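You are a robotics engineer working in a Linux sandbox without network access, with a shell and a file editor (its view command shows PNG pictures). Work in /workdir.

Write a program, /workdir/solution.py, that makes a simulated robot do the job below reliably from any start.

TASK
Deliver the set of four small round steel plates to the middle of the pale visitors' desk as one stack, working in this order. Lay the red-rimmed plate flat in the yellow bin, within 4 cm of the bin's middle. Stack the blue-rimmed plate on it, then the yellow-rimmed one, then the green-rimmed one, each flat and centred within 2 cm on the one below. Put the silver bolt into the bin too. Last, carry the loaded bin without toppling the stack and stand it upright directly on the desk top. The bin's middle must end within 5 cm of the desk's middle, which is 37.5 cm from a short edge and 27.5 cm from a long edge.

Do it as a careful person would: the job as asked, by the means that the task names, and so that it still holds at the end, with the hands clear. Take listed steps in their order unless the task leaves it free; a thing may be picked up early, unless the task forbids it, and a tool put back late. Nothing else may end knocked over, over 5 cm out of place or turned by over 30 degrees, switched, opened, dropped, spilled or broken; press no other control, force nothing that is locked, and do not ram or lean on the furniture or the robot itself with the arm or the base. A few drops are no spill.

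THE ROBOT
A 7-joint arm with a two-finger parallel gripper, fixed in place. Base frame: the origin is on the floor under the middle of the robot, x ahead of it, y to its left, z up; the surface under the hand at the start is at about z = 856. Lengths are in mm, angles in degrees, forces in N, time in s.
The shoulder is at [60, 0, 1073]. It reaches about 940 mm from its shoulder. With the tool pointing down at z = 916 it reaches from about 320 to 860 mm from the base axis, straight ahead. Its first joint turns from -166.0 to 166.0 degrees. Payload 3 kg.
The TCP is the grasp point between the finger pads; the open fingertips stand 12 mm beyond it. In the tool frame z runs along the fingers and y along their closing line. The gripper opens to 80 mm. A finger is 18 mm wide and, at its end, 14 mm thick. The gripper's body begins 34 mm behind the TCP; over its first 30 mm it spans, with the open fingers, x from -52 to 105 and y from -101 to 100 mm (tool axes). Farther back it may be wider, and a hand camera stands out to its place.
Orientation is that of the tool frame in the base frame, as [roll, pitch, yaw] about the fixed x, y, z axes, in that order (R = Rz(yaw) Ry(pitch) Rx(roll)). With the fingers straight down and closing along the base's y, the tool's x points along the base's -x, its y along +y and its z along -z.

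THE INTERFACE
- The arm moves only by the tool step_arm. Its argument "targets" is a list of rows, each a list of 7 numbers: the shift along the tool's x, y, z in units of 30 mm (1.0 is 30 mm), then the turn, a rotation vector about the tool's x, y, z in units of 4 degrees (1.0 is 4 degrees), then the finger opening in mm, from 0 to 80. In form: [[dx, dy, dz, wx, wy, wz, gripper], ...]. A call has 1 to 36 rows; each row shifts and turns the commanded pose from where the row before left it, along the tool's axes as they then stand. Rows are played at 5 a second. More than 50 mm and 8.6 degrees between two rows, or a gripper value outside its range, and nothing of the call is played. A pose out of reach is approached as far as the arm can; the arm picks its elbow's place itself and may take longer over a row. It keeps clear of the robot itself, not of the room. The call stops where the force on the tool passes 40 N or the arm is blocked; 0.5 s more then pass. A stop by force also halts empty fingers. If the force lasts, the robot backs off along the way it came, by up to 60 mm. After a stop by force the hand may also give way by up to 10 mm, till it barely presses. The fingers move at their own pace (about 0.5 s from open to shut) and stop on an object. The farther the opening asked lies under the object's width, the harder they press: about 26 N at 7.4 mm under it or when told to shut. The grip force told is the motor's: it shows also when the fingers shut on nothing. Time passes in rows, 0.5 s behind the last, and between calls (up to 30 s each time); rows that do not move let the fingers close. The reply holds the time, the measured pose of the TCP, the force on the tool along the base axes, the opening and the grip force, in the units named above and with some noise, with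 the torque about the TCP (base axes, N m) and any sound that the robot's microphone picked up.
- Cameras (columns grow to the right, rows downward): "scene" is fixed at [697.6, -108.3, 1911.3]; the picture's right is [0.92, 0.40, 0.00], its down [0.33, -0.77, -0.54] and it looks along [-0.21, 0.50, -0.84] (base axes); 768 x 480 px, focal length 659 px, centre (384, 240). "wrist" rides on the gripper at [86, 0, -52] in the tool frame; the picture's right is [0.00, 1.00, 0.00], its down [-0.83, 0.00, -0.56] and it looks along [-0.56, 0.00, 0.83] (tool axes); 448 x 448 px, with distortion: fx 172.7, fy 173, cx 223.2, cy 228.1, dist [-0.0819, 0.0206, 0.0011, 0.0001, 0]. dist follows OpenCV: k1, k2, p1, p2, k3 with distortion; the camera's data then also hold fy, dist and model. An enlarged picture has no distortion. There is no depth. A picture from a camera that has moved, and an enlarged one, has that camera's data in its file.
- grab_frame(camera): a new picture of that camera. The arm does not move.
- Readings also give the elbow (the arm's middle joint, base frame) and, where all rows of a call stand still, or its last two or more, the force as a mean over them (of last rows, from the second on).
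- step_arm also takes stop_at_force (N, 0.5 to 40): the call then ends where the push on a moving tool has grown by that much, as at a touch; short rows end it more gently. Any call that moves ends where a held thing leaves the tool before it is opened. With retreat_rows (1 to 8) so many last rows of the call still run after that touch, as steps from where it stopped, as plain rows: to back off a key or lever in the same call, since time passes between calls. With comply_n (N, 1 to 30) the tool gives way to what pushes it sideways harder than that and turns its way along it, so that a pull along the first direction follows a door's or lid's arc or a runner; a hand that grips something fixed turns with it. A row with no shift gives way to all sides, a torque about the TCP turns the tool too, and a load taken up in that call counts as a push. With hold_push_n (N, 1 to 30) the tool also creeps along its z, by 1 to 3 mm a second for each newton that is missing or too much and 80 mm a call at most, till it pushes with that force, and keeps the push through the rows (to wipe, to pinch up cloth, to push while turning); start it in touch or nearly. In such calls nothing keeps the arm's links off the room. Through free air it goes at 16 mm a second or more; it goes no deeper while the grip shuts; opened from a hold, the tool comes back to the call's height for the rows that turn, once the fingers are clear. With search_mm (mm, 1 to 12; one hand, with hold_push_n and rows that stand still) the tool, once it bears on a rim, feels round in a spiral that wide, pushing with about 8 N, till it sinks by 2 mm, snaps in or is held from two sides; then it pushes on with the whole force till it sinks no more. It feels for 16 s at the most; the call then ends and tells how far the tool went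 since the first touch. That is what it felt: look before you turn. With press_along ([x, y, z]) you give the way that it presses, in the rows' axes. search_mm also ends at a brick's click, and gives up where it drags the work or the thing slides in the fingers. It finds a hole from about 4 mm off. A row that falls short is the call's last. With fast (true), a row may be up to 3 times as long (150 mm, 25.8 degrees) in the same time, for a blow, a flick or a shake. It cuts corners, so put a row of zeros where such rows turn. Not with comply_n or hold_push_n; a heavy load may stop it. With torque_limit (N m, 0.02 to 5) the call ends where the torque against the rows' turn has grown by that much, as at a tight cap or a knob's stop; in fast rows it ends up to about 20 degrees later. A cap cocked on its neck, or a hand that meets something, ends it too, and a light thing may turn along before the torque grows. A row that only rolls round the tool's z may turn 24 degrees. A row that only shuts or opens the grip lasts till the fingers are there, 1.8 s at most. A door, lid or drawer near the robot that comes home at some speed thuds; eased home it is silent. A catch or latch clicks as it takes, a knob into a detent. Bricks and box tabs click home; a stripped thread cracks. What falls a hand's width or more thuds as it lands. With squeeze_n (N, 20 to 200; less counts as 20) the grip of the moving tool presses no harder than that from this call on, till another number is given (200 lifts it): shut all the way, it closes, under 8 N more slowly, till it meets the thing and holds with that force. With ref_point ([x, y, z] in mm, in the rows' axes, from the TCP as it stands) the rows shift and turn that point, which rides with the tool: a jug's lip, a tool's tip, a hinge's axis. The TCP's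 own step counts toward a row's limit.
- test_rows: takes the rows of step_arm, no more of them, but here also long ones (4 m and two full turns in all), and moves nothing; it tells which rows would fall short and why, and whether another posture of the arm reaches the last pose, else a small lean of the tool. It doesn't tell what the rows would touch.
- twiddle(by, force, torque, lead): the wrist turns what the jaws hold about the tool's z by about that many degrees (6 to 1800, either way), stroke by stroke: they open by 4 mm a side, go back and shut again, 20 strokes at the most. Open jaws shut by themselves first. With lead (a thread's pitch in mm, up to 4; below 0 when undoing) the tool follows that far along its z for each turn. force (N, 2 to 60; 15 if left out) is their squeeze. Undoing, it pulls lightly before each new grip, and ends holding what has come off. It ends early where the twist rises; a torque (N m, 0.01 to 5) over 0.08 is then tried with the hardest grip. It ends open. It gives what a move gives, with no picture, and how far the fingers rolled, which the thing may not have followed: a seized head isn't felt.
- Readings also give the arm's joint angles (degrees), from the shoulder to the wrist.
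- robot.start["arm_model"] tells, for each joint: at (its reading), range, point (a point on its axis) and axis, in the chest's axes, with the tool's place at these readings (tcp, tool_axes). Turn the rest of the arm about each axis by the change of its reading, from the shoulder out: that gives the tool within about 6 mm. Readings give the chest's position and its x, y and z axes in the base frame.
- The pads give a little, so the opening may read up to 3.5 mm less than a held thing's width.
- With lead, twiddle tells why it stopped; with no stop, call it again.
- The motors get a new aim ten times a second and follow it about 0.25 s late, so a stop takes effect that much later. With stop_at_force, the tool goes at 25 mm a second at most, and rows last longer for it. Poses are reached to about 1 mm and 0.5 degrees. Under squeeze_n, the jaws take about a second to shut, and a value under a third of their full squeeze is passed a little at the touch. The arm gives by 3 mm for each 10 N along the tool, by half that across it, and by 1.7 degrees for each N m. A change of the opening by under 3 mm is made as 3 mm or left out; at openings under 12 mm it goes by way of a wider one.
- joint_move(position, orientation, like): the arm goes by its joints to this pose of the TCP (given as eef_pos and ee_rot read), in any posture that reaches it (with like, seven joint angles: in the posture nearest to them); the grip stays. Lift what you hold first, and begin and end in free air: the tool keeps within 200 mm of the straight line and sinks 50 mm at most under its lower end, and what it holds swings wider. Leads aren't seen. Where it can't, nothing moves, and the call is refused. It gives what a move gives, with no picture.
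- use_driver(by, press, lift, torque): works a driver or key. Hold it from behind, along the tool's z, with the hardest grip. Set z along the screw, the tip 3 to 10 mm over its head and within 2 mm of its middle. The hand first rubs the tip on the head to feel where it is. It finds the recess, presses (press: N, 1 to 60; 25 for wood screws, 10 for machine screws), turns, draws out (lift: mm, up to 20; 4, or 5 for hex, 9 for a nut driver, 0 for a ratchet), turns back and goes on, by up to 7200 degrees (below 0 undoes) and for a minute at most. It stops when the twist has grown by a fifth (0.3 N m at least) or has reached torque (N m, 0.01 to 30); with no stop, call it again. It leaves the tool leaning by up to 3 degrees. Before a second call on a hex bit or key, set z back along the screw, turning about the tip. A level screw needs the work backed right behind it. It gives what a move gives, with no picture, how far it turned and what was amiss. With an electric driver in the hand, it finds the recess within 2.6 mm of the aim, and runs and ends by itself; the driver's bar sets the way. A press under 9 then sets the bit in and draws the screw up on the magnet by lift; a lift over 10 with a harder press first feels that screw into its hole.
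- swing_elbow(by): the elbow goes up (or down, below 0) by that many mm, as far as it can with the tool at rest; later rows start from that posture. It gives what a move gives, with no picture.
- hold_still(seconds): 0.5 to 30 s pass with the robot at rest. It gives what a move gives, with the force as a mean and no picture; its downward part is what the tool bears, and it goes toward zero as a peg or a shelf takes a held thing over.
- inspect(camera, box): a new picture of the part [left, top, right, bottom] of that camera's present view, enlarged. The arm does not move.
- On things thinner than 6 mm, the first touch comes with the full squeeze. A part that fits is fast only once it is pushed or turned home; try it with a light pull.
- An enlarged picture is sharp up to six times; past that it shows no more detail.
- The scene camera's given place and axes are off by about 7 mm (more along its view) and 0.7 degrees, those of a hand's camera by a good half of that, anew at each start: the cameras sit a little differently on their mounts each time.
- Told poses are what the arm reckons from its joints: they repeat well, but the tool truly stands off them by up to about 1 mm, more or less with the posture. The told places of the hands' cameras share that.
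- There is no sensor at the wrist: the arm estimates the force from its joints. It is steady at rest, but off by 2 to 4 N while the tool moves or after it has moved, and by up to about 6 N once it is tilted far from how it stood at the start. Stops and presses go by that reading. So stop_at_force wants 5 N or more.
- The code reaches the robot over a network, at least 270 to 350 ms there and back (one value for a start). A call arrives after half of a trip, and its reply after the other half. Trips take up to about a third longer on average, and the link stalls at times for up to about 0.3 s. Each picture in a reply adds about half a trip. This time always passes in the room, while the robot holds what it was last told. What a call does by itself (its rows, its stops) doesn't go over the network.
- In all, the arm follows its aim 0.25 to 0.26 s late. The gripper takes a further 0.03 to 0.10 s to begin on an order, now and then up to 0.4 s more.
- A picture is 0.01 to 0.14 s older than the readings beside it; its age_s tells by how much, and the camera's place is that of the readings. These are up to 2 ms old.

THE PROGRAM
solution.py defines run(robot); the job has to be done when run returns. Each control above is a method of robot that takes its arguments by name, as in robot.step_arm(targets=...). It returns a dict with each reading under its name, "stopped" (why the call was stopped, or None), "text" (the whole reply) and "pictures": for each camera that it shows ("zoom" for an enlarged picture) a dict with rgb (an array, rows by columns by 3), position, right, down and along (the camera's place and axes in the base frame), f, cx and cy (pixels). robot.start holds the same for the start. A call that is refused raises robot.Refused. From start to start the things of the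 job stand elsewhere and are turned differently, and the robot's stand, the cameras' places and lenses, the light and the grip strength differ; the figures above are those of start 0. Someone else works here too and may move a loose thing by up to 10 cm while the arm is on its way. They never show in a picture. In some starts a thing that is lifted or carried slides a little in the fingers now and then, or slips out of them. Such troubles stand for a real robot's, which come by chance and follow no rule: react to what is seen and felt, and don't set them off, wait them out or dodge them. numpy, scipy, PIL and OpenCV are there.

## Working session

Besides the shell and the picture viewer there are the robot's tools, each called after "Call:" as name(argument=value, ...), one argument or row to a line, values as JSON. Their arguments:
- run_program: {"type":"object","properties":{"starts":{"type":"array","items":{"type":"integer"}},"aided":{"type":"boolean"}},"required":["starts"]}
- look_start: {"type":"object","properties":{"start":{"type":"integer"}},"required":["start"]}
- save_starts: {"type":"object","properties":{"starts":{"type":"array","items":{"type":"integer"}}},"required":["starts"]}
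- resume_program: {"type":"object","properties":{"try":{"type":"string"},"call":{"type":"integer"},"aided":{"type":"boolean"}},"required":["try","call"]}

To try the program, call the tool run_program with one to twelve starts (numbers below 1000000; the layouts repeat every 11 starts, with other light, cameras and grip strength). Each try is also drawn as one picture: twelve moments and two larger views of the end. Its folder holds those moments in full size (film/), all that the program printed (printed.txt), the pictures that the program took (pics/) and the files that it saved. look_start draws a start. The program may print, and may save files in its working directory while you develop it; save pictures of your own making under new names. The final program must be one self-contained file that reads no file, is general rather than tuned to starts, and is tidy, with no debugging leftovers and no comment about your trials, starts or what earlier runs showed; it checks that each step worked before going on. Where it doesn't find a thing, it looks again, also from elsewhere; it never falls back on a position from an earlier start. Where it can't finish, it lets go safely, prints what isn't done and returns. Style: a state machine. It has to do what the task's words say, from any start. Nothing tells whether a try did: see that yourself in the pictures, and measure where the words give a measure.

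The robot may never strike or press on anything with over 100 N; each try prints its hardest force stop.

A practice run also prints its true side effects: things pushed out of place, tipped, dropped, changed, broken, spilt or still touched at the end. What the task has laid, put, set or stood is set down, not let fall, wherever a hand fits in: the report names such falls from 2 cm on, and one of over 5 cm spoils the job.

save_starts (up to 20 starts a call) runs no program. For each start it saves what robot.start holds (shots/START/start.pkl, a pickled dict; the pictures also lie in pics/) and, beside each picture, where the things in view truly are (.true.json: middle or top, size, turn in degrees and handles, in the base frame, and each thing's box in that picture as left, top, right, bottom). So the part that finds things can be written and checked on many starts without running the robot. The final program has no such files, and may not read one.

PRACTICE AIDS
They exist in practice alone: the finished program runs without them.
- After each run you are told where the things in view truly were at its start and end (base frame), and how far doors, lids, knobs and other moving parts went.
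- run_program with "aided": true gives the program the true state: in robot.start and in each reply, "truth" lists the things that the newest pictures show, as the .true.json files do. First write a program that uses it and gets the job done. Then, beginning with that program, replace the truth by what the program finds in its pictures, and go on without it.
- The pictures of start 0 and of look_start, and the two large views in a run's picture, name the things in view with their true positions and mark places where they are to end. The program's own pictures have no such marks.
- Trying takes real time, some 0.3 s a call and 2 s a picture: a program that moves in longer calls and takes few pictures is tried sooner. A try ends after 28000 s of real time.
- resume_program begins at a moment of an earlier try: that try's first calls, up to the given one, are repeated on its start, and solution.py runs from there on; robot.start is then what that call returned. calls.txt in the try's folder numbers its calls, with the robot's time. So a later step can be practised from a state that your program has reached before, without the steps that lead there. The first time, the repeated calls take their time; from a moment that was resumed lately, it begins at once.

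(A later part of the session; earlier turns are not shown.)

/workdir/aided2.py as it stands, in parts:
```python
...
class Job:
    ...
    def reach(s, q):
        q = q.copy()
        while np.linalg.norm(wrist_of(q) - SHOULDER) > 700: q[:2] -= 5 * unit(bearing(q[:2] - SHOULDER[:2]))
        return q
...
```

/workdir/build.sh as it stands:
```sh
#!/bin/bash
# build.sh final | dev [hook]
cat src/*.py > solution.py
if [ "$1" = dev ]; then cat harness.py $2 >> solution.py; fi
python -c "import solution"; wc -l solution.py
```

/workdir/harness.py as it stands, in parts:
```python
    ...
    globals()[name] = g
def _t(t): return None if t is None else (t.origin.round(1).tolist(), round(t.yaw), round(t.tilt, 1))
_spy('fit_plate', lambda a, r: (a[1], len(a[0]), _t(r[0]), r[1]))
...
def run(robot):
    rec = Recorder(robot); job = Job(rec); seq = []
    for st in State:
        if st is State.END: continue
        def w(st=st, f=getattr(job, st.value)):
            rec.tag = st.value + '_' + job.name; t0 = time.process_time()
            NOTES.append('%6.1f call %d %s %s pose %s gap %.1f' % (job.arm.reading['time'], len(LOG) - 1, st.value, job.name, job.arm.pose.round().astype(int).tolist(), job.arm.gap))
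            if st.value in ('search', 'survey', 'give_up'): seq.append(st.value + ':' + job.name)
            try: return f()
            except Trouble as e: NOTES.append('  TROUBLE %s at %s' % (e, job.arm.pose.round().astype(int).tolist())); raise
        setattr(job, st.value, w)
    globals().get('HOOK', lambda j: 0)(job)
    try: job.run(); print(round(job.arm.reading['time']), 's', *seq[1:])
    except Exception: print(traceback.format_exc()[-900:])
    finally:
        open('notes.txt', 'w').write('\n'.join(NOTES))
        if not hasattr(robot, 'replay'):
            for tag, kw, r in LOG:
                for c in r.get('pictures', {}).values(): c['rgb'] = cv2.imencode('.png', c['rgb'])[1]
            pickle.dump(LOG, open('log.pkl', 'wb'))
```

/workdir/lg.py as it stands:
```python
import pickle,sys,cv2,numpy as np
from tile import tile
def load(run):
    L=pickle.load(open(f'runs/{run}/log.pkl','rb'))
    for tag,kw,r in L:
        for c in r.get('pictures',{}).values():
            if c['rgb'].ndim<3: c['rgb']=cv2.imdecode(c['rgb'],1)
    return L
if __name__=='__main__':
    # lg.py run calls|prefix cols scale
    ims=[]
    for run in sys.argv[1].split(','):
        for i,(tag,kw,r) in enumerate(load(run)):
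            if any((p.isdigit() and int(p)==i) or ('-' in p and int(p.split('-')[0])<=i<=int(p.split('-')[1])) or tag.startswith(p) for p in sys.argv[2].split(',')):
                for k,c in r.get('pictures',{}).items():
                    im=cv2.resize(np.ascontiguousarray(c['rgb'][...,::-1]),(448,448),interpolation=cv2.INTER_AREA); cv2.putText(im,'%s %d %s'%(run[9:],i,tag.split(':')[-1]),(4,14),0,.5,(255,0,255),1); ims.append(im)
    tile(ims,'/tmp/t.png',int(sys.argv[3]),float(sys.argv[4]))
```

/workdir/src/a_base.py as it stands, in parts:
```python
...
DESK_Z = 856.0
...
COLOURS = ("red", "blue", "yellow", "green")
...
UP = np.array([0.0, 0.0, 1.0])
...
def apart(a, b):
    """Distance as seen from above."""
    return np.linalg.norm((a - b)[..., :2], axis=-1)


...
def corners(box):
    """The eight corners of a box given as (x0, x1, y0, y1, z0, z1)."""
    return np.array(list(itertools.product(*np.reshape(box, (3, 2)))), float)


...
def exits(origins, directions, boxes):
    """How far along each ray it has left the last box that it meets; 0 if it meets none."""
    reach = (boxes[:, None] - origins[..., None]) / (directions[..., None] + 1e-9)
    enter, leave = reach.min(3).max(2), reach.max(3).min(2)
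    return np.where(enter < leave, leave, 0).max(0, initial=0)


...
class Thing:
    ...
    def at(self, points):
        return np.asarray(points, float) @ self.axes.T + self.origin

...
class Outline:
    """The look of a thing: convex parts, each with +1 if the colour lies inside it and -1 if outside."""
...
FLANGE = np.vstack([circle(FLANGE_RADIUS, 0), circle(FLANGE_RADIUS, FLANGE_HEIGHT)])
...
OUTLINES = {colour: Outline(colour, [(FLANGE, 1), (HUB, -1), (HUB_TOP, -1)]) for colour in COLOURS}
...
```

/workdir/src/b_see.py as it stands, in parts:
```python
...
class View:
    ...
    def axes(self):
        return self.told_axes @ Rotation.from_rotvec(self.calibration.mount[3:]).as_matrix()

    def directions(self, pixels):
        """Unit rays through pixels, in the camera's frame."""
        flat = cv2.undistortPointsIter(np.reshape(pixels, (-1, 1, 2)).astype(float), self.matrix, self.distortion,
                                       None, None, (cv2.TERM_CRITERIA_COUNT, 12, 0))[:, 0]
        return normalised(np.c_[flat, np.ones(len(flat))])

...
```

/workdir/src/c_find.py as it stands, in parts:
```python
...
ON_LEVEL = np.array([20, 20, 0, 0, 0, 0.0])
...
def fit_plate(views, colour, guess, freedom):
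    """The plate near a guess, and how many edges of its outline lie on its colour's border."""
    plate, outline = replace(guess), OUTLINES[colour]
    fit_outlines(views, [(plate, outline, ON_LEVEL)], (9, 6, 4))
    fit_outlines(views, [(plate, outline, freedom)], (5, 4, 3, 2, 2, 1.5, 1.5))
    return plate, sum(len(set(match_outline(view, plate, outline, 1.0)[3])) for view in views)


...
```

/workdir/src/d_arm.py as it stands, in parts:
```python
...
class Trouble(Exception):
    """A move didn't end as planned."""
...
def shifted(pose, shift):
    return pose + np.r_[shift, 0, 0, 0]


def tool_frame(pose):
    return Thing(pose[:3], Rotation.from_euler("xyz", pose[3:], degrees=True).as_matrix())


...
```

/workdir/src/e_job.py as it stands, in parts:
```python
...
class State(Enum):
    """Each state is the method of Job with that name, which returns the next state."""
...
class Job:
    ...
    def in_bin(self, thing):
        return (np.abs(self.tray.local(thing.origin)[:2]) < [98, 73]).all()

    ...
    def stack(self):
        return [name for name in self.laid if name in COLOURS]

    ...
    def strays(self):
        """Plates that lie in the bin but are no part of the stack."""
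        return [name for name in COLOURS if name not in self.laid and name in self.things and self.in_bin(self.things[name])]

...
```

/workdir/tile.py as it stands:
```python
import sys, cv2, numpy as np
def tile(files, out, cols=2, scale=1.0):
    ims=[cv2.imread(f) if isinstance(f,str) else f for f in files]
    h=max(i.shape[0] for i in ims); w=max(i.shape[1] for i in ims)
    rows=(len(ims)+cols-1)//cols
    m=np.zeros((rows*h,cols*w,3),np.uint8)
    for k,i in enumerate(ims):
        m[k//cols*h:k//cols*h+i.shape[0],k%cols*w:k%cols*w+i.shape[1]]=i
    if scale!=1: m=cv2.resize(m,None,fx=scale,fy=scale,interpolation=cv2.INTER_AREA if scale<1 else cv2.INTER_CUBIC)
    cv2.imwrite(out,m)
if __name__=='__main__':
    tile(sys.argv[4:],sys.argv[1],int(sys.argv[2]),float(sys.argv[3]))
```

View /tmp/t.png

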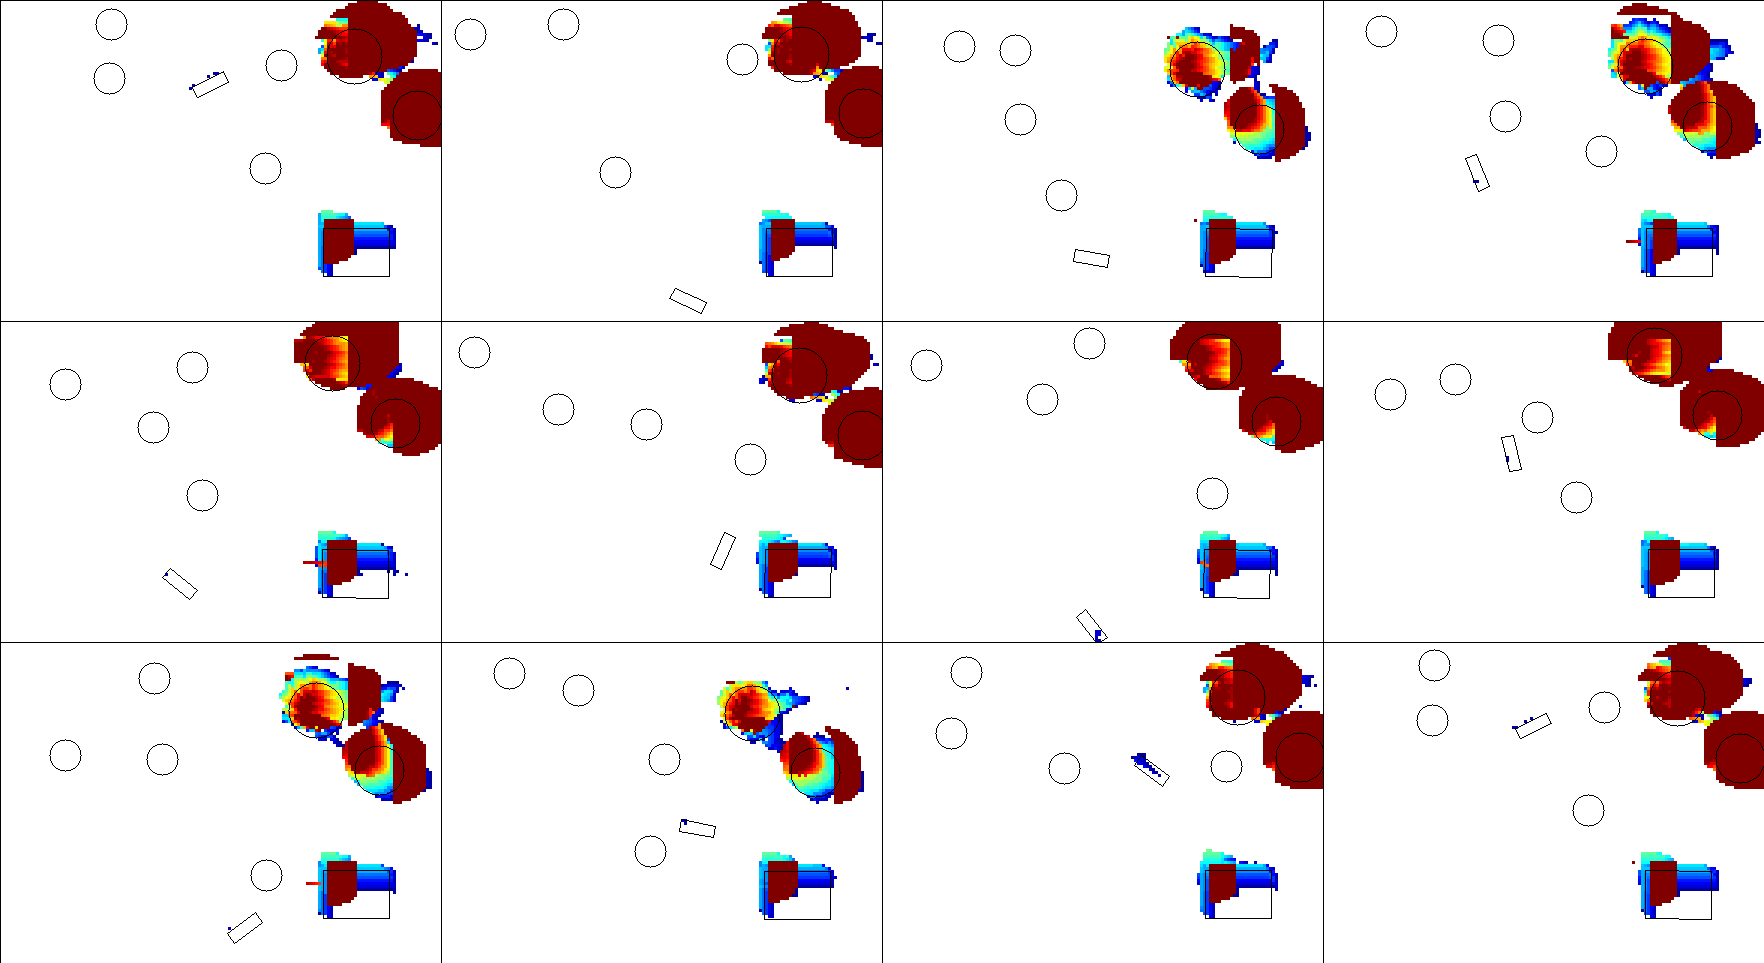

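```bash
cd /workdir; ls -la runs/011_start0 runs/010_start3 | head -30; ls runs/011_start0/pics | wc -l; du -sh runs/011_start0/pics; ls runs/011_start0/pics | head -12; head -5 runs/011_start0/calls.txt; df -h . | tail -1
```

```text
runs/010_start3:
total 14248
drwxr-xr-x  4 agent agent     4096 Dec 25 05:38 .
drwxr-xr-x 26 agent agent     4096 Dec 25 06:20 ..
-rw-r--r--  1 agent agent     2215 Jan  1  1970 calls.txt
drwxr-xr-x  2 agent agent     4096 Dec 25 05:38 film
-rw-r--r--  1 agent agent  1258241 Jan  1  1970 film.png
-rw-r--r--  1 agent agent 13279398 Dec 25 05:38 log.pkl
drwxr-xr-x  2 agent agent     4096 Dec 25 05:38 pics
-rw-r--r--  1 agent agent      213 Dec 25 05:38 printed.txt
-rw-r--r--  1 agent agent    16884 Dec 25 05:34 solution.py

runs/011_start0:
total 1556
drwxr-xr-x  4 agent agent    4096 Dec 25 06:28 .
drwxr-xr-x 26 agent agent    4096 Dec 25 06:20 ..
-rw-r--r--  1 agent agent    3350 Jan  1  1970 calls.txt
drwxr-xr-x  2 agent agent    4096 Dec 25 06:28 film
-rw-r--r--  1 agent agent 1498203 Jan  1  1970 film.png
-rw-r--r--  1 agent agent    9053 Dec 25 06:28 notes.txt
drwxr-xr-x  2 agent agent    4096 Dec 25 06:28 pics
-rw-r--r--  1 agent agent     173 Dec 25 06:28 printed.txt
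-rw-r--r--  1 agent agent   56819 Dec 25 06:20 solution.py
154
21M	runs/011_start0/pics
000_scene.json
000_scene.png
000_wrist.json
000_wrist.png
002_wrist.json
002_wrist.png
005_wrist.json
005_wrist.png
007_wrist.json
007_wrist.png
010_wrist.json
010_wrist.png
1 2.0 s step_arm
2 2.3 s grab_frame
3 6.0 s step_arm
4 6.4 s grab_frame
5 9.4 s step_arm
/dev/vda        252G  2.2G   79G   3% /
```

```bash
cd /workdir; python - <<'E'
s=open('harness.py').read()
s=s.replace("c['rgb'] = cv2.imencode('.png', c['rgb'])[1]","c['rgb'] = None").replace("round(t.tilt, 1))","round(float(t.tilt), 1))")
open('harness.py','w').write(s)
s=open('lg.py').read()
s=s.replace("""    for tag,kw,r in L:
        for c in r.get('pictures',{}).values():
            if c['rgb'].ndim<3: c['rgb']=cv2.imdecode(c['rgb'],1)
""","""    for i,(tag,kw,r) in enumerate(L):
        for k,c in r.get('pictures',{}).items():
            if pics: c['rgb']=cv2.imread(glob.glob(f'runs/{run}/pics/{i:03d}_*{k}*.png')[0])[...,::-1].copy()
""").replace("def load(run):","def load(run,pics=True):").replace("import pickle,","import glob,pickle,")
open('lg.py','w').write(s)
E
ls runs/011_start0/pics | grep png | sed -n '8,12p;30,42p' | tr '\n' ' '; cd runs/011_start0/pics; python ../../../tile.py /tmp/t.png 4 0.6 $(ls *zoom*.png | sed -n '6,11p') $(ls *zoom*.png | tail -3) $(ls *zoom*.png | sed -n '12,14p')
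```

```text
014_zoom.png 016_wrist.png 018_zoom.png 020_wrist.png 021_zoom.png 083_wrist.png 084_zoom.png 087_wrist.png 088_zoom.png 090_wrist.png 092_wrist.png 094_wrist.png 104_wrist.png 105_zoom.png 107_wrist.png 109_zoom.png 111_wrist.png 112_zoom.png 
```

View /tmp/t.png

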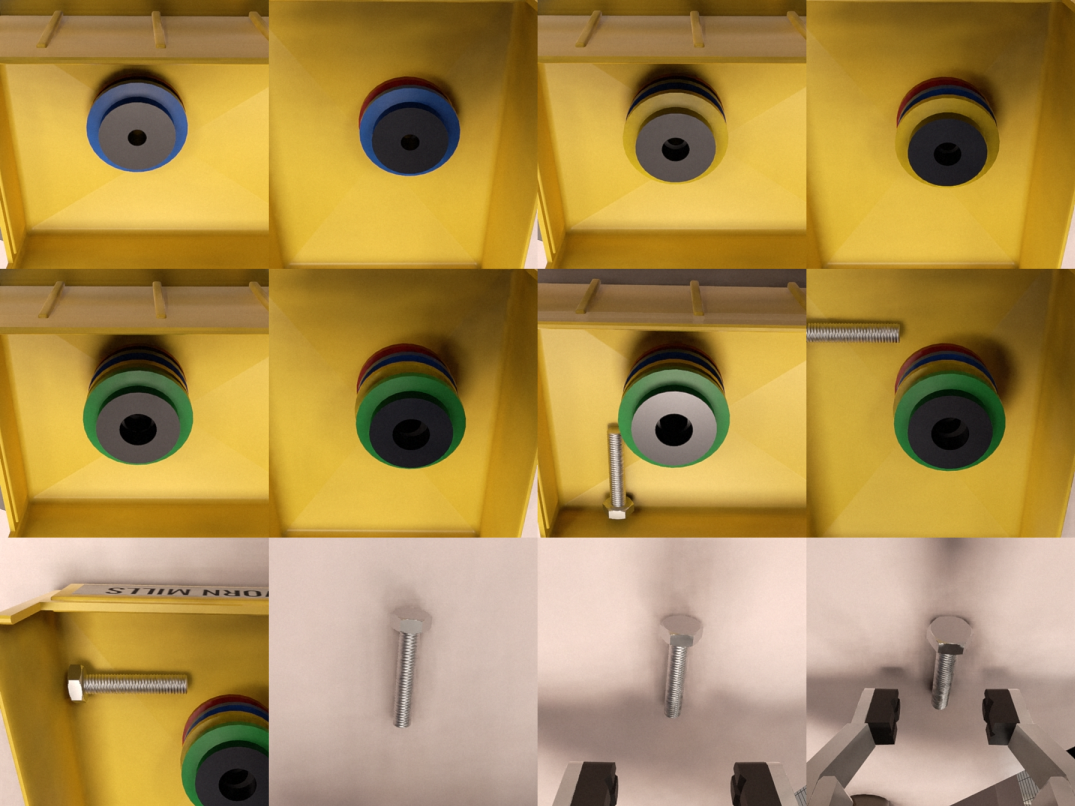

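```bash
cd /workdir; cat > ed.py <<'E'
def ed(f,*pairs):
    p='src/'+[x for x in __import__('os').listdir('src') if x.startswith(f)][0]; s=open(p).read()
    for a,b in zip(pairs[::2],pairs[1::2]):
        assert s.count(a)==1,(s.count(a),a); s=s.replace(a,b)
    open(p,'w').write(s)
E
python - <<'E'
from ed import ed
ed('a','''    reach = (boxes[:, None] - origins[..., None]) / (directions[..., None] + 1e-9)
    enter, leave = reach.min(3).max(2), reach.max(3).min(2)
''','''    low, high = (boxes.T[..., None] - origins.T[:, None]) / (directions.T[:, None] + 1e-9)
    enter, leave = np.minimum(low, high).max(0), np.maximum(low, high).min(0)
''',
'''OUTLINES["desk"]''','''RIMS = {colour: Outline(colour, [(FLANGE, 1)]) for colour in COLOURS}   # all that shows of a covered plate
OUTLINES["desk"]''')
ed('d','''        self.desk, self.points = desk, points

    def near(self, pose):
        return self.points[(apart(self.points, pose[:3]) < 200) & (self.points[:, 2] > pose[2] - 60)]

    def clearance(self, pose, boxes):
        tool, points = tool_frame(pose), self.near(pose)
        local = tool.local(points)
        outside = np.maximum(boxes[:, None, :, 0] - local, local - boxes[:, None, :, 1])
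        distances = np.linalg.norm(np.maximum(outside, 0), axis=2) + np.minimum(outside.max(2), 0)
''','''        self.desk, self.points = desk, points[np.argsort(-points[:, 2])]
        self.tops = self.points[np.unique(self.points[:, :2] // 5, axis=0, return_index=True)[1]]

    def clearance(self, pose, boxes):
        tool = tool_frame(pose)
        points = self.points[(apart(self.points, pose[:3]) < 200) & (self.points[:, 2] > pose[2] - 45)]
        local, (low, high) = tool.local(points).T[:, None], boxes.T[..., None]
        outside = np.maximum(low - local, local - high)
        distances = np.sqrt((np.maximum(outside, 0) ** 2).sum(0)) + np.minimum(outside.max(0), 0)
''',
'''        tool, boxes = tool_frame(pose), boxes + [-margin, margin]
        over_desk = DESK_Z - tool.at(corners(boxes[-1]))[:, 2].min()
        pose = shifted(pose, over_desk * UP)
        return pose[2] + exits(tool_frame(pose).local(self.near(pose)), -tool.axes[2], boxes).max(initial=0)
''','''        tool, boxes = tool_frame(pose), boxes + [-margin, margin]
        tool.origin = tool.origin + (DESK_Z - tool.at(corners(boxes[-1]))[:, 2].min()) * UP
        tops = tool.local(self.tops[apart(self.tops, tool.origin - 70 * tool.axes[:, 2]) < 160])
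        return tool.origin[2] + exits(tops, -tool.axes[2:], boxes).max(initial=0)
''')
ed('c','''def fit_plate(views, colour, guess, freedom):
    """The plate near a guess, and how many edges of its outline lie on its colour's border."""
    plate, outline = replace(guess), OUTLINES[colour]
''','''def fit_plate(views, colour, guess, freedom, covered=False):
    """The plate near a guess, and how many edges of its outline lie on its colour's border."""
    plate, outline = replace(guess), (RIMS if covered else OUTLINES)[colour]
''')
ed('e','''        for name in self.stack():
            plate, support = fit_plate(zooms, name, self.things[name], ON_LEVEL)
            if support >= 30:
                self.things[name] = plate
''','''        for name in self.stack():
            covered = name != self.stack()[-1] or bool(self.strays())
            plate, support = fit_plate(zooms, name, self.things[name], ON_LEVEL, covered)
            if support >= (16 if covered else 30):
                self.things[name] = plate
''',
'''        if option is None:
            raise Trouble("there is no room for the hand")
''','''        if option is None and self.name == "bolt" and self.in_bin(thing):
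            self.laid.append("bolt")
            return State.DECIDE
        if option is None:
            raise Trouble("there is no room for the hand")
''')
E
./build.sh dev
```

```text
1225 solution.py
```

Call:
run_program(
  starts=[1,2,3,4,5,6,7,8,9,10],
  aided=true,
)

```text
start 1: the program ran to its end; ended at 560 s after 327 calls; force stops 0; side effects: none; picture: runs/012_start1/film.png
truly, at the start (base frame, mm): stop disc middle [292.0, 520.0, 862.0], turned 52.0 degrees; mill bin top [668.0, 340.0, 879.0], turned -45.0 degrees; stop disc middle [553.0, 415.0, 862.0], turned 119.0 degrees; stop disc middle [370.0, 226.0, 862.0], turned -158.0 degrees; stop disc middle [453.0, 97.0, 862.0], turned 23.0 degrees; bolt middle [693.0, 614.0, 865.0], turned -89.0 degrees; worn end mill bin middle [668.0, 341.0, 910.0], turned -45.0 degrees; visitor counter top [501.0, 484.0, 856.0], turned -64.0 degrees; potted plant middle [241.0, 603.0, 933.0], turned -45.0 degrees
truly, at the end (base frame, mm): stop disc middle [641.0, 333.0, 884.0], turned 38.0 degrees; mill bin top [668.0, 340.0, 878.0], turned -45.0 degrees; stop disc middle [640.0, 333.0, 896.0], turned 118.0 degrees; stop disc middle [640.0, 332.0, 908.0], turned 142.0 degrees; stop disc middle [637.0, 333.0, 920.0], turned 23.0 degrees; bolt middle [693.0, 614.0, 865.0], turned -89.0 degrees; worn end mill bin middle [668.0, 341.0, 909.0], turned -45.0 degrees; visitor counter top [501.0, 484.0, 856.0], turned -64.0 degrees; bench scale tare button middle [633.0, 228.0, 873.0], slid to 2.0 (shut 0.0, open 2.0); bench scale middle [655.0, 328.0, 865.0], turned -45.0 degrees
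truly, parts that move: bench scale tare button slides from 0 (shut) to 2 (open) mm: 0.2 at the start, 0.2 to 2 on the way, 2 at the end
approach (bolt): it isn't where it was
search (bolt): the arm fell short of its aim
search (bolt): the arm fell short of its aim
search (bolt): the arm fell short of its aim
search (bolt): the arm fell short of its aim
approach (bolt): there is no room for the hand
approach (bolt): it isn't where it was
approach (bolt): it isn't where it was
approach (bolt): it isn't where it was
approach (bolt): it isn't where it was
approach (bolt): it isn't where it was
approach (bolt): it isn't where it was
Not done: the bolt isn't in the bin; the bin doesn't stand at the desk's middle
559 s search:bolt search:bolt search:bolt search:bolt search:bolt search:bolt search:bolt search:bolt search:bolt search:bolt search:bolt search:bolt give_up:bolt

start 2: the program ran to its end; ended at 264 s after 154 calls; force stops 0; side effects: none; picture: runs/012_start2/film.png
truly, at the start (base frame, mm): stop disc middle [584.0, 437.0, 862.0], turned -76.0 degrees; mill bin top [723.0, 285.0, 879.0], turned -45.0 degrees; stop disc middle [501.0, 321.0, 862.0], turned -58.0 degrees; stop disc middle [436.0, 175.0, 862.0], turned -40.0 degrees; stop disc middle [402.0, 262.0, 862.0], turned 9.0 degrees; bolt middle [657.0, 529.0, 865.0], turned 106.0 degrees; worn end mill bin middle [724.0, 286.0, 910.0], turned -45.0 degrees; visitor counter top [501.0, 484.0, 856.0], turned -64.0 degrees; potted plant middle [296.0, 548.0, 933.0], turned -45.0 degrees; bowl of dried flowers middle [340.0, 685.0, 911.0], turned -45.0 degrees
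truly, at the end (base frame, mm): stop disc middle [478.0, 482.0, 866.0], turned -83.0 degrees; mill bin top [505.0, 485.0, 860.0], turned -50.0 degrees; stop disc middle [478.0, 481.0, 878.0], turned -66.0 degrees; stop disc middle [478.0, 482.0, 890.0], turned -45.0 degrees; stop disc middle [477.0, 482.0, 902.0], turned 3.0 degrees; bolt middle [485.0, 422.0, 869.0], turned 128.0 degrees; worn end mill bin middle [505.0, 485.0, 891.0], turned -50.0 degrees; visitor counter top [501.0, 484.0, 856.0], turned -64.0 degrees; potted plant middle [296.0, 548.0, 933.0], turned -45.0 degrees; bowl of dried flowers middle [340.0, 685.0, 911.0], turned -45.0 degrees; leaflet box middle [540.0, 745.0, 886.0], turned -64.0 degrees; bench scale middle [710.0, 273.0, 865.0], turned -45.0 degrees; bench scale tare button middle [689.0, 173.0, 875.0], slid to -0.0 (shut 0.0, open 2.0)
truly, parts that move: bench scale tare button slides from 0 (shut) to 2 (open) mm: 0.2 at the start, -0 to 2 on the way, -0 at the end
Done: the loaded bin stands at the desk's middle.
261 s

start 3: the program ran to its end; ended at 372 s after 215 calls; force stops 0; side effects: none; picture: runs/012_start3/film.png
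truly, at the start (base frame, mm): stop disc middle [391.0, 353.0, 862.0], turned -22.0 degrees; mill bin top [750.0, 329.0, 879.0], turned -45.0 degrees; stop disc middle [481.0, 589.0, 862.0], turned 117.0 degrees; stop disc middle [498.0, 420.0, 862.0], turned -17.0 degrees; stop disc middle [464.0, 173.0, 862.0], turned -36.0 degrees; bolt middle [605.0, 419.0, 865.0], turned -131.0 degrees; worn end mill bin middle [750.0, 329.0, 910.0], turned -45.0 degrees; visitor counter top [536.0, 519.0, 856.0], turned -64.0 degrees; potted plant middle [323.0, 592.0, 933.0], turned -45.0 degrees; bowl of dried flowers middle [367.0, 729.0, 911.0], turned -45.0 degrees
truly, at the end (base frame, mm): stop disc middle [515.0, 518.0, 866.0], turned -38.0 degrees; mill bin top [542.0, 520.0, 860.0], turned -50.0 degrees; stop disc middle [515.0, 520.0, 878.0], turned 110.0 degrees; stop disc middle [516.0, 521.0, 890.0], turned -23.0 degrees; stop disc middle [516.0, 522.0, 902.0], turned -36.0 degrees; bolt middle [512.0, 469.0, 869.0], turned -51.0 degrees; worn end mill bin middle [542.0, 520.0, 891.0], turned -50.0 degrees; visitor counter top [536.0, 519.0, 856.0], turned -64.0 degrees; potted plant middle [323.0, 592.0, 933.0], turned -45.0 degrees; bowl of dried flowers middle [367.0, 729.0, 911.0], turned -45.0 degrees; leaflet box middle [575.0, 780.0, 886.0], turned -64.0 degrees; bench scale middle [737.0, 316.0, 865.0], turned -45.0 degrees; bench scale tare button middle [715.0, 217.0, 875.0], slid to -0.0 (shut 0.0, open 2.0)
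truly, parts that move: bench scale tare button slides from 0 (shut) to 2 (open) mm: 0.2 at the start, -0 to 2 on the way, -0 at the end
grip (bolt): stopped in row 4: the force on the tool changed by as much as was asked; the commanded pose now lies on the row's line, as far along as the tool got
carry (bolt): stopped in row 4: the held thing left the tool; the commanded pose is now the measured one
Done: the loaded bin stands at the desk's middle.
369 s search:bolt search:bolt

start 4: the program ran to its end; ended at 246 s after 147 calls; force stops 0; side effects: none; picture: runs/012_start4/film.png
truly, at the start (base frame, mm): stop disc middle [535.0, 456.0, 862.0], turned -110.0 degrees; mill bin top [669.0, 294.0, 879.0], turned -45.0 degrees; stop disc middle [470.0, 333.0, 862.0], turned 100.0 degrees; stop disc middle [351.0, 348.0, 862.0], turned 3.0 degrees; stop disc middle [470.0, 172.0, 862.0], turned -94.0 degrees; bolt middle [684.0, 489.0, 865.0], turned 77.0 degrees; worn end mill bin middle [669.0, 295.0, 910.0], turned -45.0 degrees; visitor counter top [501.0, 484.0, 856.0], turned -64.0 degrees; potted plant middle [242.0, 556.0, 933.0], turned -45.0 degrees
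truly, at the end (base frame, mm): stop disc middle [478.0, 482.0, 866.0], turned -112.0 degrees; stop disc middle [478.0, 482.0, 878.0], turned 100.0 degrees; stop disc middle [478.0, 482.0, 890.0], turned 3.0 degrees; stop disc middle [478.0, 482.0, 902.0], turned -94.0 degrees; bolt middle [492.0, 422.0, 869.0], turned 134.0 degrees; worn end mill bin middle [505.0, 487.0, 891.0], turned -45.0 degrees; potted plant middle [242.0, 556.0, 933.0], turned -45.0 degrees; bowl of dried flowers middle [286.0, 694.0, 911.0], turned -45.0 degrees; bench scale middle [656.0, 281.0, 865.0], turned -45.0 degrees; leaflet box middle [540.0, 745.0, 886.0], turned -64.0 degrees; bench scale tare button middle [634.0, 182.0, 875.0], slid to -0.0 (shut 0.0, open 2.0)
truly, parts that move: bench scale tare button slides from 0 (shut) to 2 (open) mm: 0.2 at the start, -0 to 2 on the way, -0 at the end
Done: the loaded bin stands at the desk's middle.
244 s

start 5: the program ran to its end; ended at 279 s after 169 calls; force stops 0; side effects: none; picture: runs/012_start5/film.png
truly, at the start (base frame, mm): stop disc middle [404.0, 520.0, 862.0], turned -50.0 degrees; mill bin top [669.0, 269.0, 879.0], turned -45.0 degrees; stop disc middle [427.0, 340.0, 862.0], turned -24.0 degrees; stop disc middle [470.0, 196.0, 862.0], turned 34.0 degrees; stop disc middle [447.0, 30.0, 862.0], turned 128.0 degrees; bolt middle [561.0, 545.0, 865.0], turned -177.0 degrees; worn end mill bin middle [669.0, 269.0, 910.0], turned -45.0 degrees; visitor counter top [501.0, 413.0, 856.0], turned -64.0 degrees; potted plant middle [242.0, 531.0, 933.0], turned -45.0 degrees; bowl of dried flowers middle [285.0, 669.0, 911.0], turned -45.0 degrees
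truly, at the end (base frame, mm): stop disc middle [478.0, 410.0, 866.0], turned -68.0 degrees; mill bin top [506.0, 415.0, 860.0], turned -45.0 degrees; stop disc middle [478.0, 408.0, 878.0], turned -24.0 degrees; stop disc middle [479.0, 406.0, 890.0], turned 14.0 degrees; stop disc middle [479.0, 405.0, 902.0], turned 128.0 degrees; bolt middle [490.0, 345.0, 869.0], turned 133.0 degrees; worn end mill bin middle [506.0, 415.0, 891.0], turned -45.0 degrees; visitor counter top [501.0, 413.0, 856.0], turned -64.0 degrees; potted plant middle [242.0, 531.0, 933.0], turned -45.0 degrees; bench scale middle [656.0, 256.0, 865.0], turned -45.0 degrees; bench scale tare button middle [634.0, 157.0, 875.0], slid to -0.0 (shut 0.0, open 2.0); leaflet box middle [540.0, 674.0, 886.0], turned -64.0 degrees; bowl of dried flowers middle [285.0, 669.0, 911.0], turned -45.0 degrees
truly, parts that move: bench scale tare button slides from 0 (shut) to 2 (open) mm: 0.2 at the start, -0 to 2 on the way, -0 at the end
Done: the loaded bin stands at the desk's middle.
276 s

start 6: the program ran to its end; ended at 532 s after 322 calls; force stops 0; side effects: none; picture: runs/012_start6/film.png
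truly, at the start (base frame, mm): stop disc middle [270.0, 317.0, 862.0], turned -131.0 degrees; mill bin top [631.0, 256.0, 879.0], turned -45.0 degrees; stop disc middle [404.0, 612.0, 862.0], turned -63.0 degrees; stop disc middle [423.0, 91.0, 862.0], turned -69.0 degrees; stop disc middle [387.0, 288.0, 862.0], turned -44.0 degrees; bolt middle [692.0, 531.0, 865.0], turned -115.0 degrees; worn end mill bin middle [631.0, 256.0, 910.0], turned -45.0 degrees; visitor counter top [466.0, 448.0, 856.0], turned -64.0 degrees; potted plant middle [204.0, 518.0, 933.0], turned -45.0 degrees
truly, at the end (base frame, mm): stop disc middle [444.0, 446.0, 866.0], turned -141.0 degrees; mill bin top [469.0, 452.0, 860.0], turned -45.0 degrees; stop disc middle [444.0, 448.0, 878.0], turned -123.0 degrees; stop disc middle [444.0, 448.0, 890.0], turned -112.0 degrees; stop disc middle [444.0, 448.0, 902.0], turned -44.0 degrees; bolt middle [446.0, 397.0, 869.0], turned -46.0 degrees; worn end mill bin middle [469.0, 452.0, 891.0], turned -45.0 degrees; visitor counter top [466.0, 448.0, 856.0], turned -64.0 degrees; potted plant middle [204.0, 518.0, 933.0], turned -45.0 degrees; bowl of dried flowers middle [248.0, 655.0, 911.0], turned -45.0 degrees; bench scale middle [618.0, 243.0, 865.0], turned -45.0 degrees; leaflet box middle [505.0, 709.0, 886.0], turned -64.0 degrees; bench scale tare button middle [596.0, 144.0, 875.0], slid to -0.0 (shut 0.0, open 2.0)
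truly, parts that move: bench scale tare button slides from 0 (shut) to 2 (open) mm: 0.2 at the start, -0 to 2 on the way, -0 at the end
approach (bolt): there is no room for the hand
approach (bolt): there is no room for the hand
approach (bolt): there is no room for the hand
approach (bolt): there is no room for the hand
approach (bolt): there is no room for the hand
approach (bolt): there is no room for the hand
approach (bolt): there is no room for the hand
approach (bolt): there is no room for the hand
approach (bolt): there is no room for the hand
Done: the loaded bin stands at the desk's middle.
529 s search:bolt search:bolt search:bolt search:bolt search:bolt search:bolt search:bolt search:bolt search:bolt

start 7: the program ran to its end; ended at 266 s after 152 calls; force stops 0; side effects: none; picture: runs/012_start7/film.png
truly, at the start (base frame, mm): stop disc middle [411.0, 418.0, 862.0], turned 141.0 degrees; mill bin top [659.0, 285.0, 879.0], turned -45.0 degrees; stop disc middle [501.0, 534.0, 862.0], turned 56.0 degrees; stop disc middle [414.0, 266.0, 862.0], turned 27.0 degrees; stop disc middle [484.0, 181.0, 862.0], turned -127.0 degrees; bolt middle [483.0, 403.0, 865.0], turned -141.0 degrees; worn end mill bin middle [659.0, 285.0, 910.0], turned -45.0 degrees; visitor counter top [501.0, 484.0, 856.0], turned -64.0 degrees; potted plant middle [232.0, 547.0, 933.0], turned -45.0 degrees; bowl of dried flowers middle [276.0, 684.0, 911.0], turned -45.0 degrees
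truly, at the end (base frame, mm): stop disc middle [478.0, 478.0, 866.0], turned 141.0 degrees; mill bin top [505.0, 483.0, 860.0], turned -46.0 degrees; stop disc middle [478.0, 477.0, 878.0], turned 56.0 degrees; stop disc middle [477.0, 476.0, 890.0], turned 22.0 degrees; stop disc middle [475.0, 474.0, 902.0], turned -178.0 degrees; bolt middle [488.0, 414.0, 869.0], turned 132.0 degrees; worn end mill bin middle [505.0, 483.0, 891.0], turned -46.0 degrees; visitor counter top [501.0, 484.0, 856.0], turned -64.0 degrees; potted plant middle [232.0, 547.0, 933.0], turned -45.0 degrees; bench scale middle [646.0, 272.0, 865.0], turned -45.0 degrees; bowl of dried flowers middle [276.0, 684.0, 911.0], turned -45.0 degrees; leaflet box middle [540.0, 745.0, 886.0], turned -64.0 degrees; bench scale tare button middle [624.0, 172.0, 875.0], slid to -0.0 (shut 0.0, open 2.0)
truly, parts that move: bench scale tare button slides from 0 (shut) to 2 (open) mm: 0.2 at the start, -0 to 2 on the way, -0 at the end
set_down (bolt): stopped in row 6: the force on the tool changed by as much as was asked; the commanded pose now lies on the row's line, as far along as the tool got
Done: the loaded bin stands at the desk's middle.
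263 s

start 8: the program ran to its end; ended at 629 s after 353 calls; force stops 0; side effects: none; picture: runs/012_start8/film.png
truly, at the start (base frame, mm): stop disc middle [515.0, 320.0, 862.0], turned -85.0 degrees; mill bin top [756.0, 253.0, 879.0], turned -45.0 degrees; stop disc middle [612.0, 561.0, 862.0], turned -145.0 degrees; stop disc middle [401.0, 248.0, 862.0], turned -24.0 degrees; stop disc middle [581.0, 172.0, 862.0], turned -78.0 degrees; bolt middle [707.0, 567.0, 865.0], turned 153.0 degrees; worn end mill bin middle [756.0, 253.0, 910.0], turned -45.0 degrees; visitor counter top [537.0, 448.0, 856.0], turned -64.0 degrees; potted plant middle [329.0, 515.0, 933.0], turned -45.0 degrees
truly, at the end (base frame, mm): stop disc middle [731.0, 248.0, 884.0], turned -85.0 degrees; mill bin top [756.0, 253.0, 878.0], turned -45.0 degrees; stop disc middle [731.0, 248.0, 896.0], turned -159.0 degrees; stop disc middle [731.0, 248.0, 908.0], turned -23.0 degrees; stop disc middle [731.0, 249.0, 920.0], turned -114.0 degrees; bolt middle [707.0, 567.0, 865.0], turned 153.0 degrees; worn end mill bin middle [756.0, 253.0, 909.0], turned -45.0 degrees; visitor counter top [537.0, 448.0, 856.0], turned -64.0 degrees; bench scale middle [743.0, 240.0, 865.0], turned -45.0 degrees; bench scale tare button middle [721.0, 140.0, 873.0], slid to 2.0 (shut 0.0, open 2.0)
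truly, parts that move: bench scale tare button slides from 0 (shut) to 2 (open) mm: 0.2 at the start, 0.2 to 2 on the way, 2 at the end
approach (bolt): there is no room for the hand
approach (bolt): there is no room for the hand
approach (bolt): there is no room for the hand
approach (bolt): there is no room for the hand
approach (bolt): there is no room for the hand
approach (bolt): there is no room for the hand
approach (bolt): there is no room for the hand
approach (bolt): there is no room for the hand
approach (bolt): there is no room for the hand
approach (bolt): there is no room for the hand
approach (bolt): there is no room for the hand
approach (bolt): there is no room for the hand
Not done: the bolt isn't in the bin; the bin doesn't stand at the desk's middle
628 s search:bolt search:bolt search:bolt search:bolt search:bolt search:bolt search:bolt search:bolt search:bolt search:bolt search:bolt search:bolt give_up:bolt

start 9: the program ran to its end; ended at 232 s after 132 calls; force stops 0; side effects: none; picture: runs/012_start9/film.png
truly, at the start (base frame, mm): stop disc middle [582.0, 564.0, 862.0], turned -107.0 degrees; mill bin top [728.0, 352.0, 879.0], turned -45.0 degrees; stop disc middle [436.0, 518.0, 862.0], turned 132.0 degrees; stop disc middle [420.0, 222.0, 862.0], turned -63.0 degrees; stop disc middle [396.0, 338.0, 862.0], turned 72.0 degrees; bolt middle [514.0, 616.0, 865.0], turned 105.0 degrees; worn end mill bin middle [728.0, 352.0, 910.0], turned -45.0 degrees; visitor counter top [501.0, 554.0, 856.0], turned -64.0 degrees; potted plant middle [301.0, 614.0, 933.0], turned -45.0 degrees
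truly, at the end (base frame, mm): stop disc middle [476.0, 552.0, 866.0], turned -119.0 degrees; mill bin top [504.0, 555.0, 860.0], turned -50.0 degrees; stop disc middle [475.0, 552.0, 878.0], turned 97.0 degrees; stop disc middle [475.0, 552.0, 890.0], turned -73.0 degrees; stop disc middle [473.0, 552.0, 902.0], turned 62.0 degrees; bolt middle [482.0, 493.0, 869.0], turned 129.0 degrees; worn end mill bin middle [504.0, 555.0, 891.0], turned -50.0 degrees; visitor counter top [501.0, 554.0, 856.0], turned -64.0 degrees; potted plant middle [301.0, 614.0, 933.0], turned -45.0 degrees; bowl of dried flowers middle [344.0, 752.0, 911.0], turned -45.0 degrees; leaflet box middle [540.0, 815.0, 886.0], turned -64.0 degrees; bench scale middle [715.0, 339.0, 865.0], turned -45.0 degrees; bench scale tare button middle [693.0, 239.0, 875.0], slid to -0.0 (shut 0.0, open 2.0)
truly, parts that move: bench scale tare button slides from 0 (shut) to 2 (open) mm: 0.2 at the start, -0 to 2 on the way, -0 at the end
Done: the loaded bin stands at the desk's middle.
229 s

start 10: the program ran to its end; ended at 669 s after 375 calls; force stops 0; side effects: none; picture: runs/012_start10/film.png
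truly, at the start (base frame, mm): stop disc middle [356.0, 632.0, 862.0], turned 59.0 degrees; mill bin top [672.0, 337.0, 879.0], turned -45.0 degrees; stop disc middle [479.0, 391.0, 862.0], turned -97.0 degrees; stop disc middle [407.0, 175.0, 862.0], turned 128.0 degrees; stop disc middle [509.0, 198.0, 862.0], turned -51.0 degrees; bolt middle [417.0, 525.0, 865.0], turned 79.0 degrees; worn end mill bin middle [672.0, 337.0, 910.0], turned -45.0 degrees; visitor counter top [501.0, 484.0, 856.0], turned -64.0 degrees; bench scale tare button middle [637.0, 224.0, 875.0], slid to 0.2 (shut 0.0, open 2.0); bench scale middle [659.0, 324.0, 865.0], turned -45.0 degrees
truly, at the end (base frame, mm): stop disc middle [644.0, 331.0, 885.0], turned 67.0 degrees; mill bin top [672.0, 337.0, 879.0], turned -45.0 degrees; stop disc middle [479.0, 391.0, 862.0], turned -97.0 degrees; stop disc middle [407.0, 175.0, 862.0], turned 128.0 degrees; stop disc middle [509.0, 198.0, 862.0], turned -51.0 degrees; bolt middle [417.0, 525.0, 865.0], turned 79.0 degrees; worn end mill bin middle [672.0, 337.0, 910.0], turned -45.0 degrees; visitor counter top [501.0, 484.0, 856.0], turned -64.0 degrees; bench scale middle [659.0, 324.0, 865.0], turned -45.0 degrees; bench scale tare button middle [637.0, 224.0, 874.0], slid to 0.8 (shut 0.0, open 2.0)
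truly, parts that move: bench scale tare button slides from 0 (shut) to 2 (open) mm: 0.2 at the start, 0.2 to 0.8 on the way, 0.8 at the end
set_down (red): stopped in row 1: the held thing left the tool; the commanded pose is now the measured one
approach (red): it isn't where it was
approach (red): it isn't where it was
approach (red): it isn't where it was
approach (red): it isn't where it was
approach (red): it isn't where it was
approach (red): it isn't where it was
approach (red): it isn't where it was
approach (red): it isn't where it was
approach (red): it isn't where it was
approach (red): it isn't where it was
Not done: the red-rimmed plate isn't stacked; the blue-rimmed plate isn't stacked; the yellow-rimmed plate isn't stacked; the green-rimmed plate isn't stacked; the bolt isn't in the bin; the bin doesn't stand at the desk's middle
668 s search:red search:red search:red search:red search:red search:red search:red search:red search:red search:red search:red give_up:red
```

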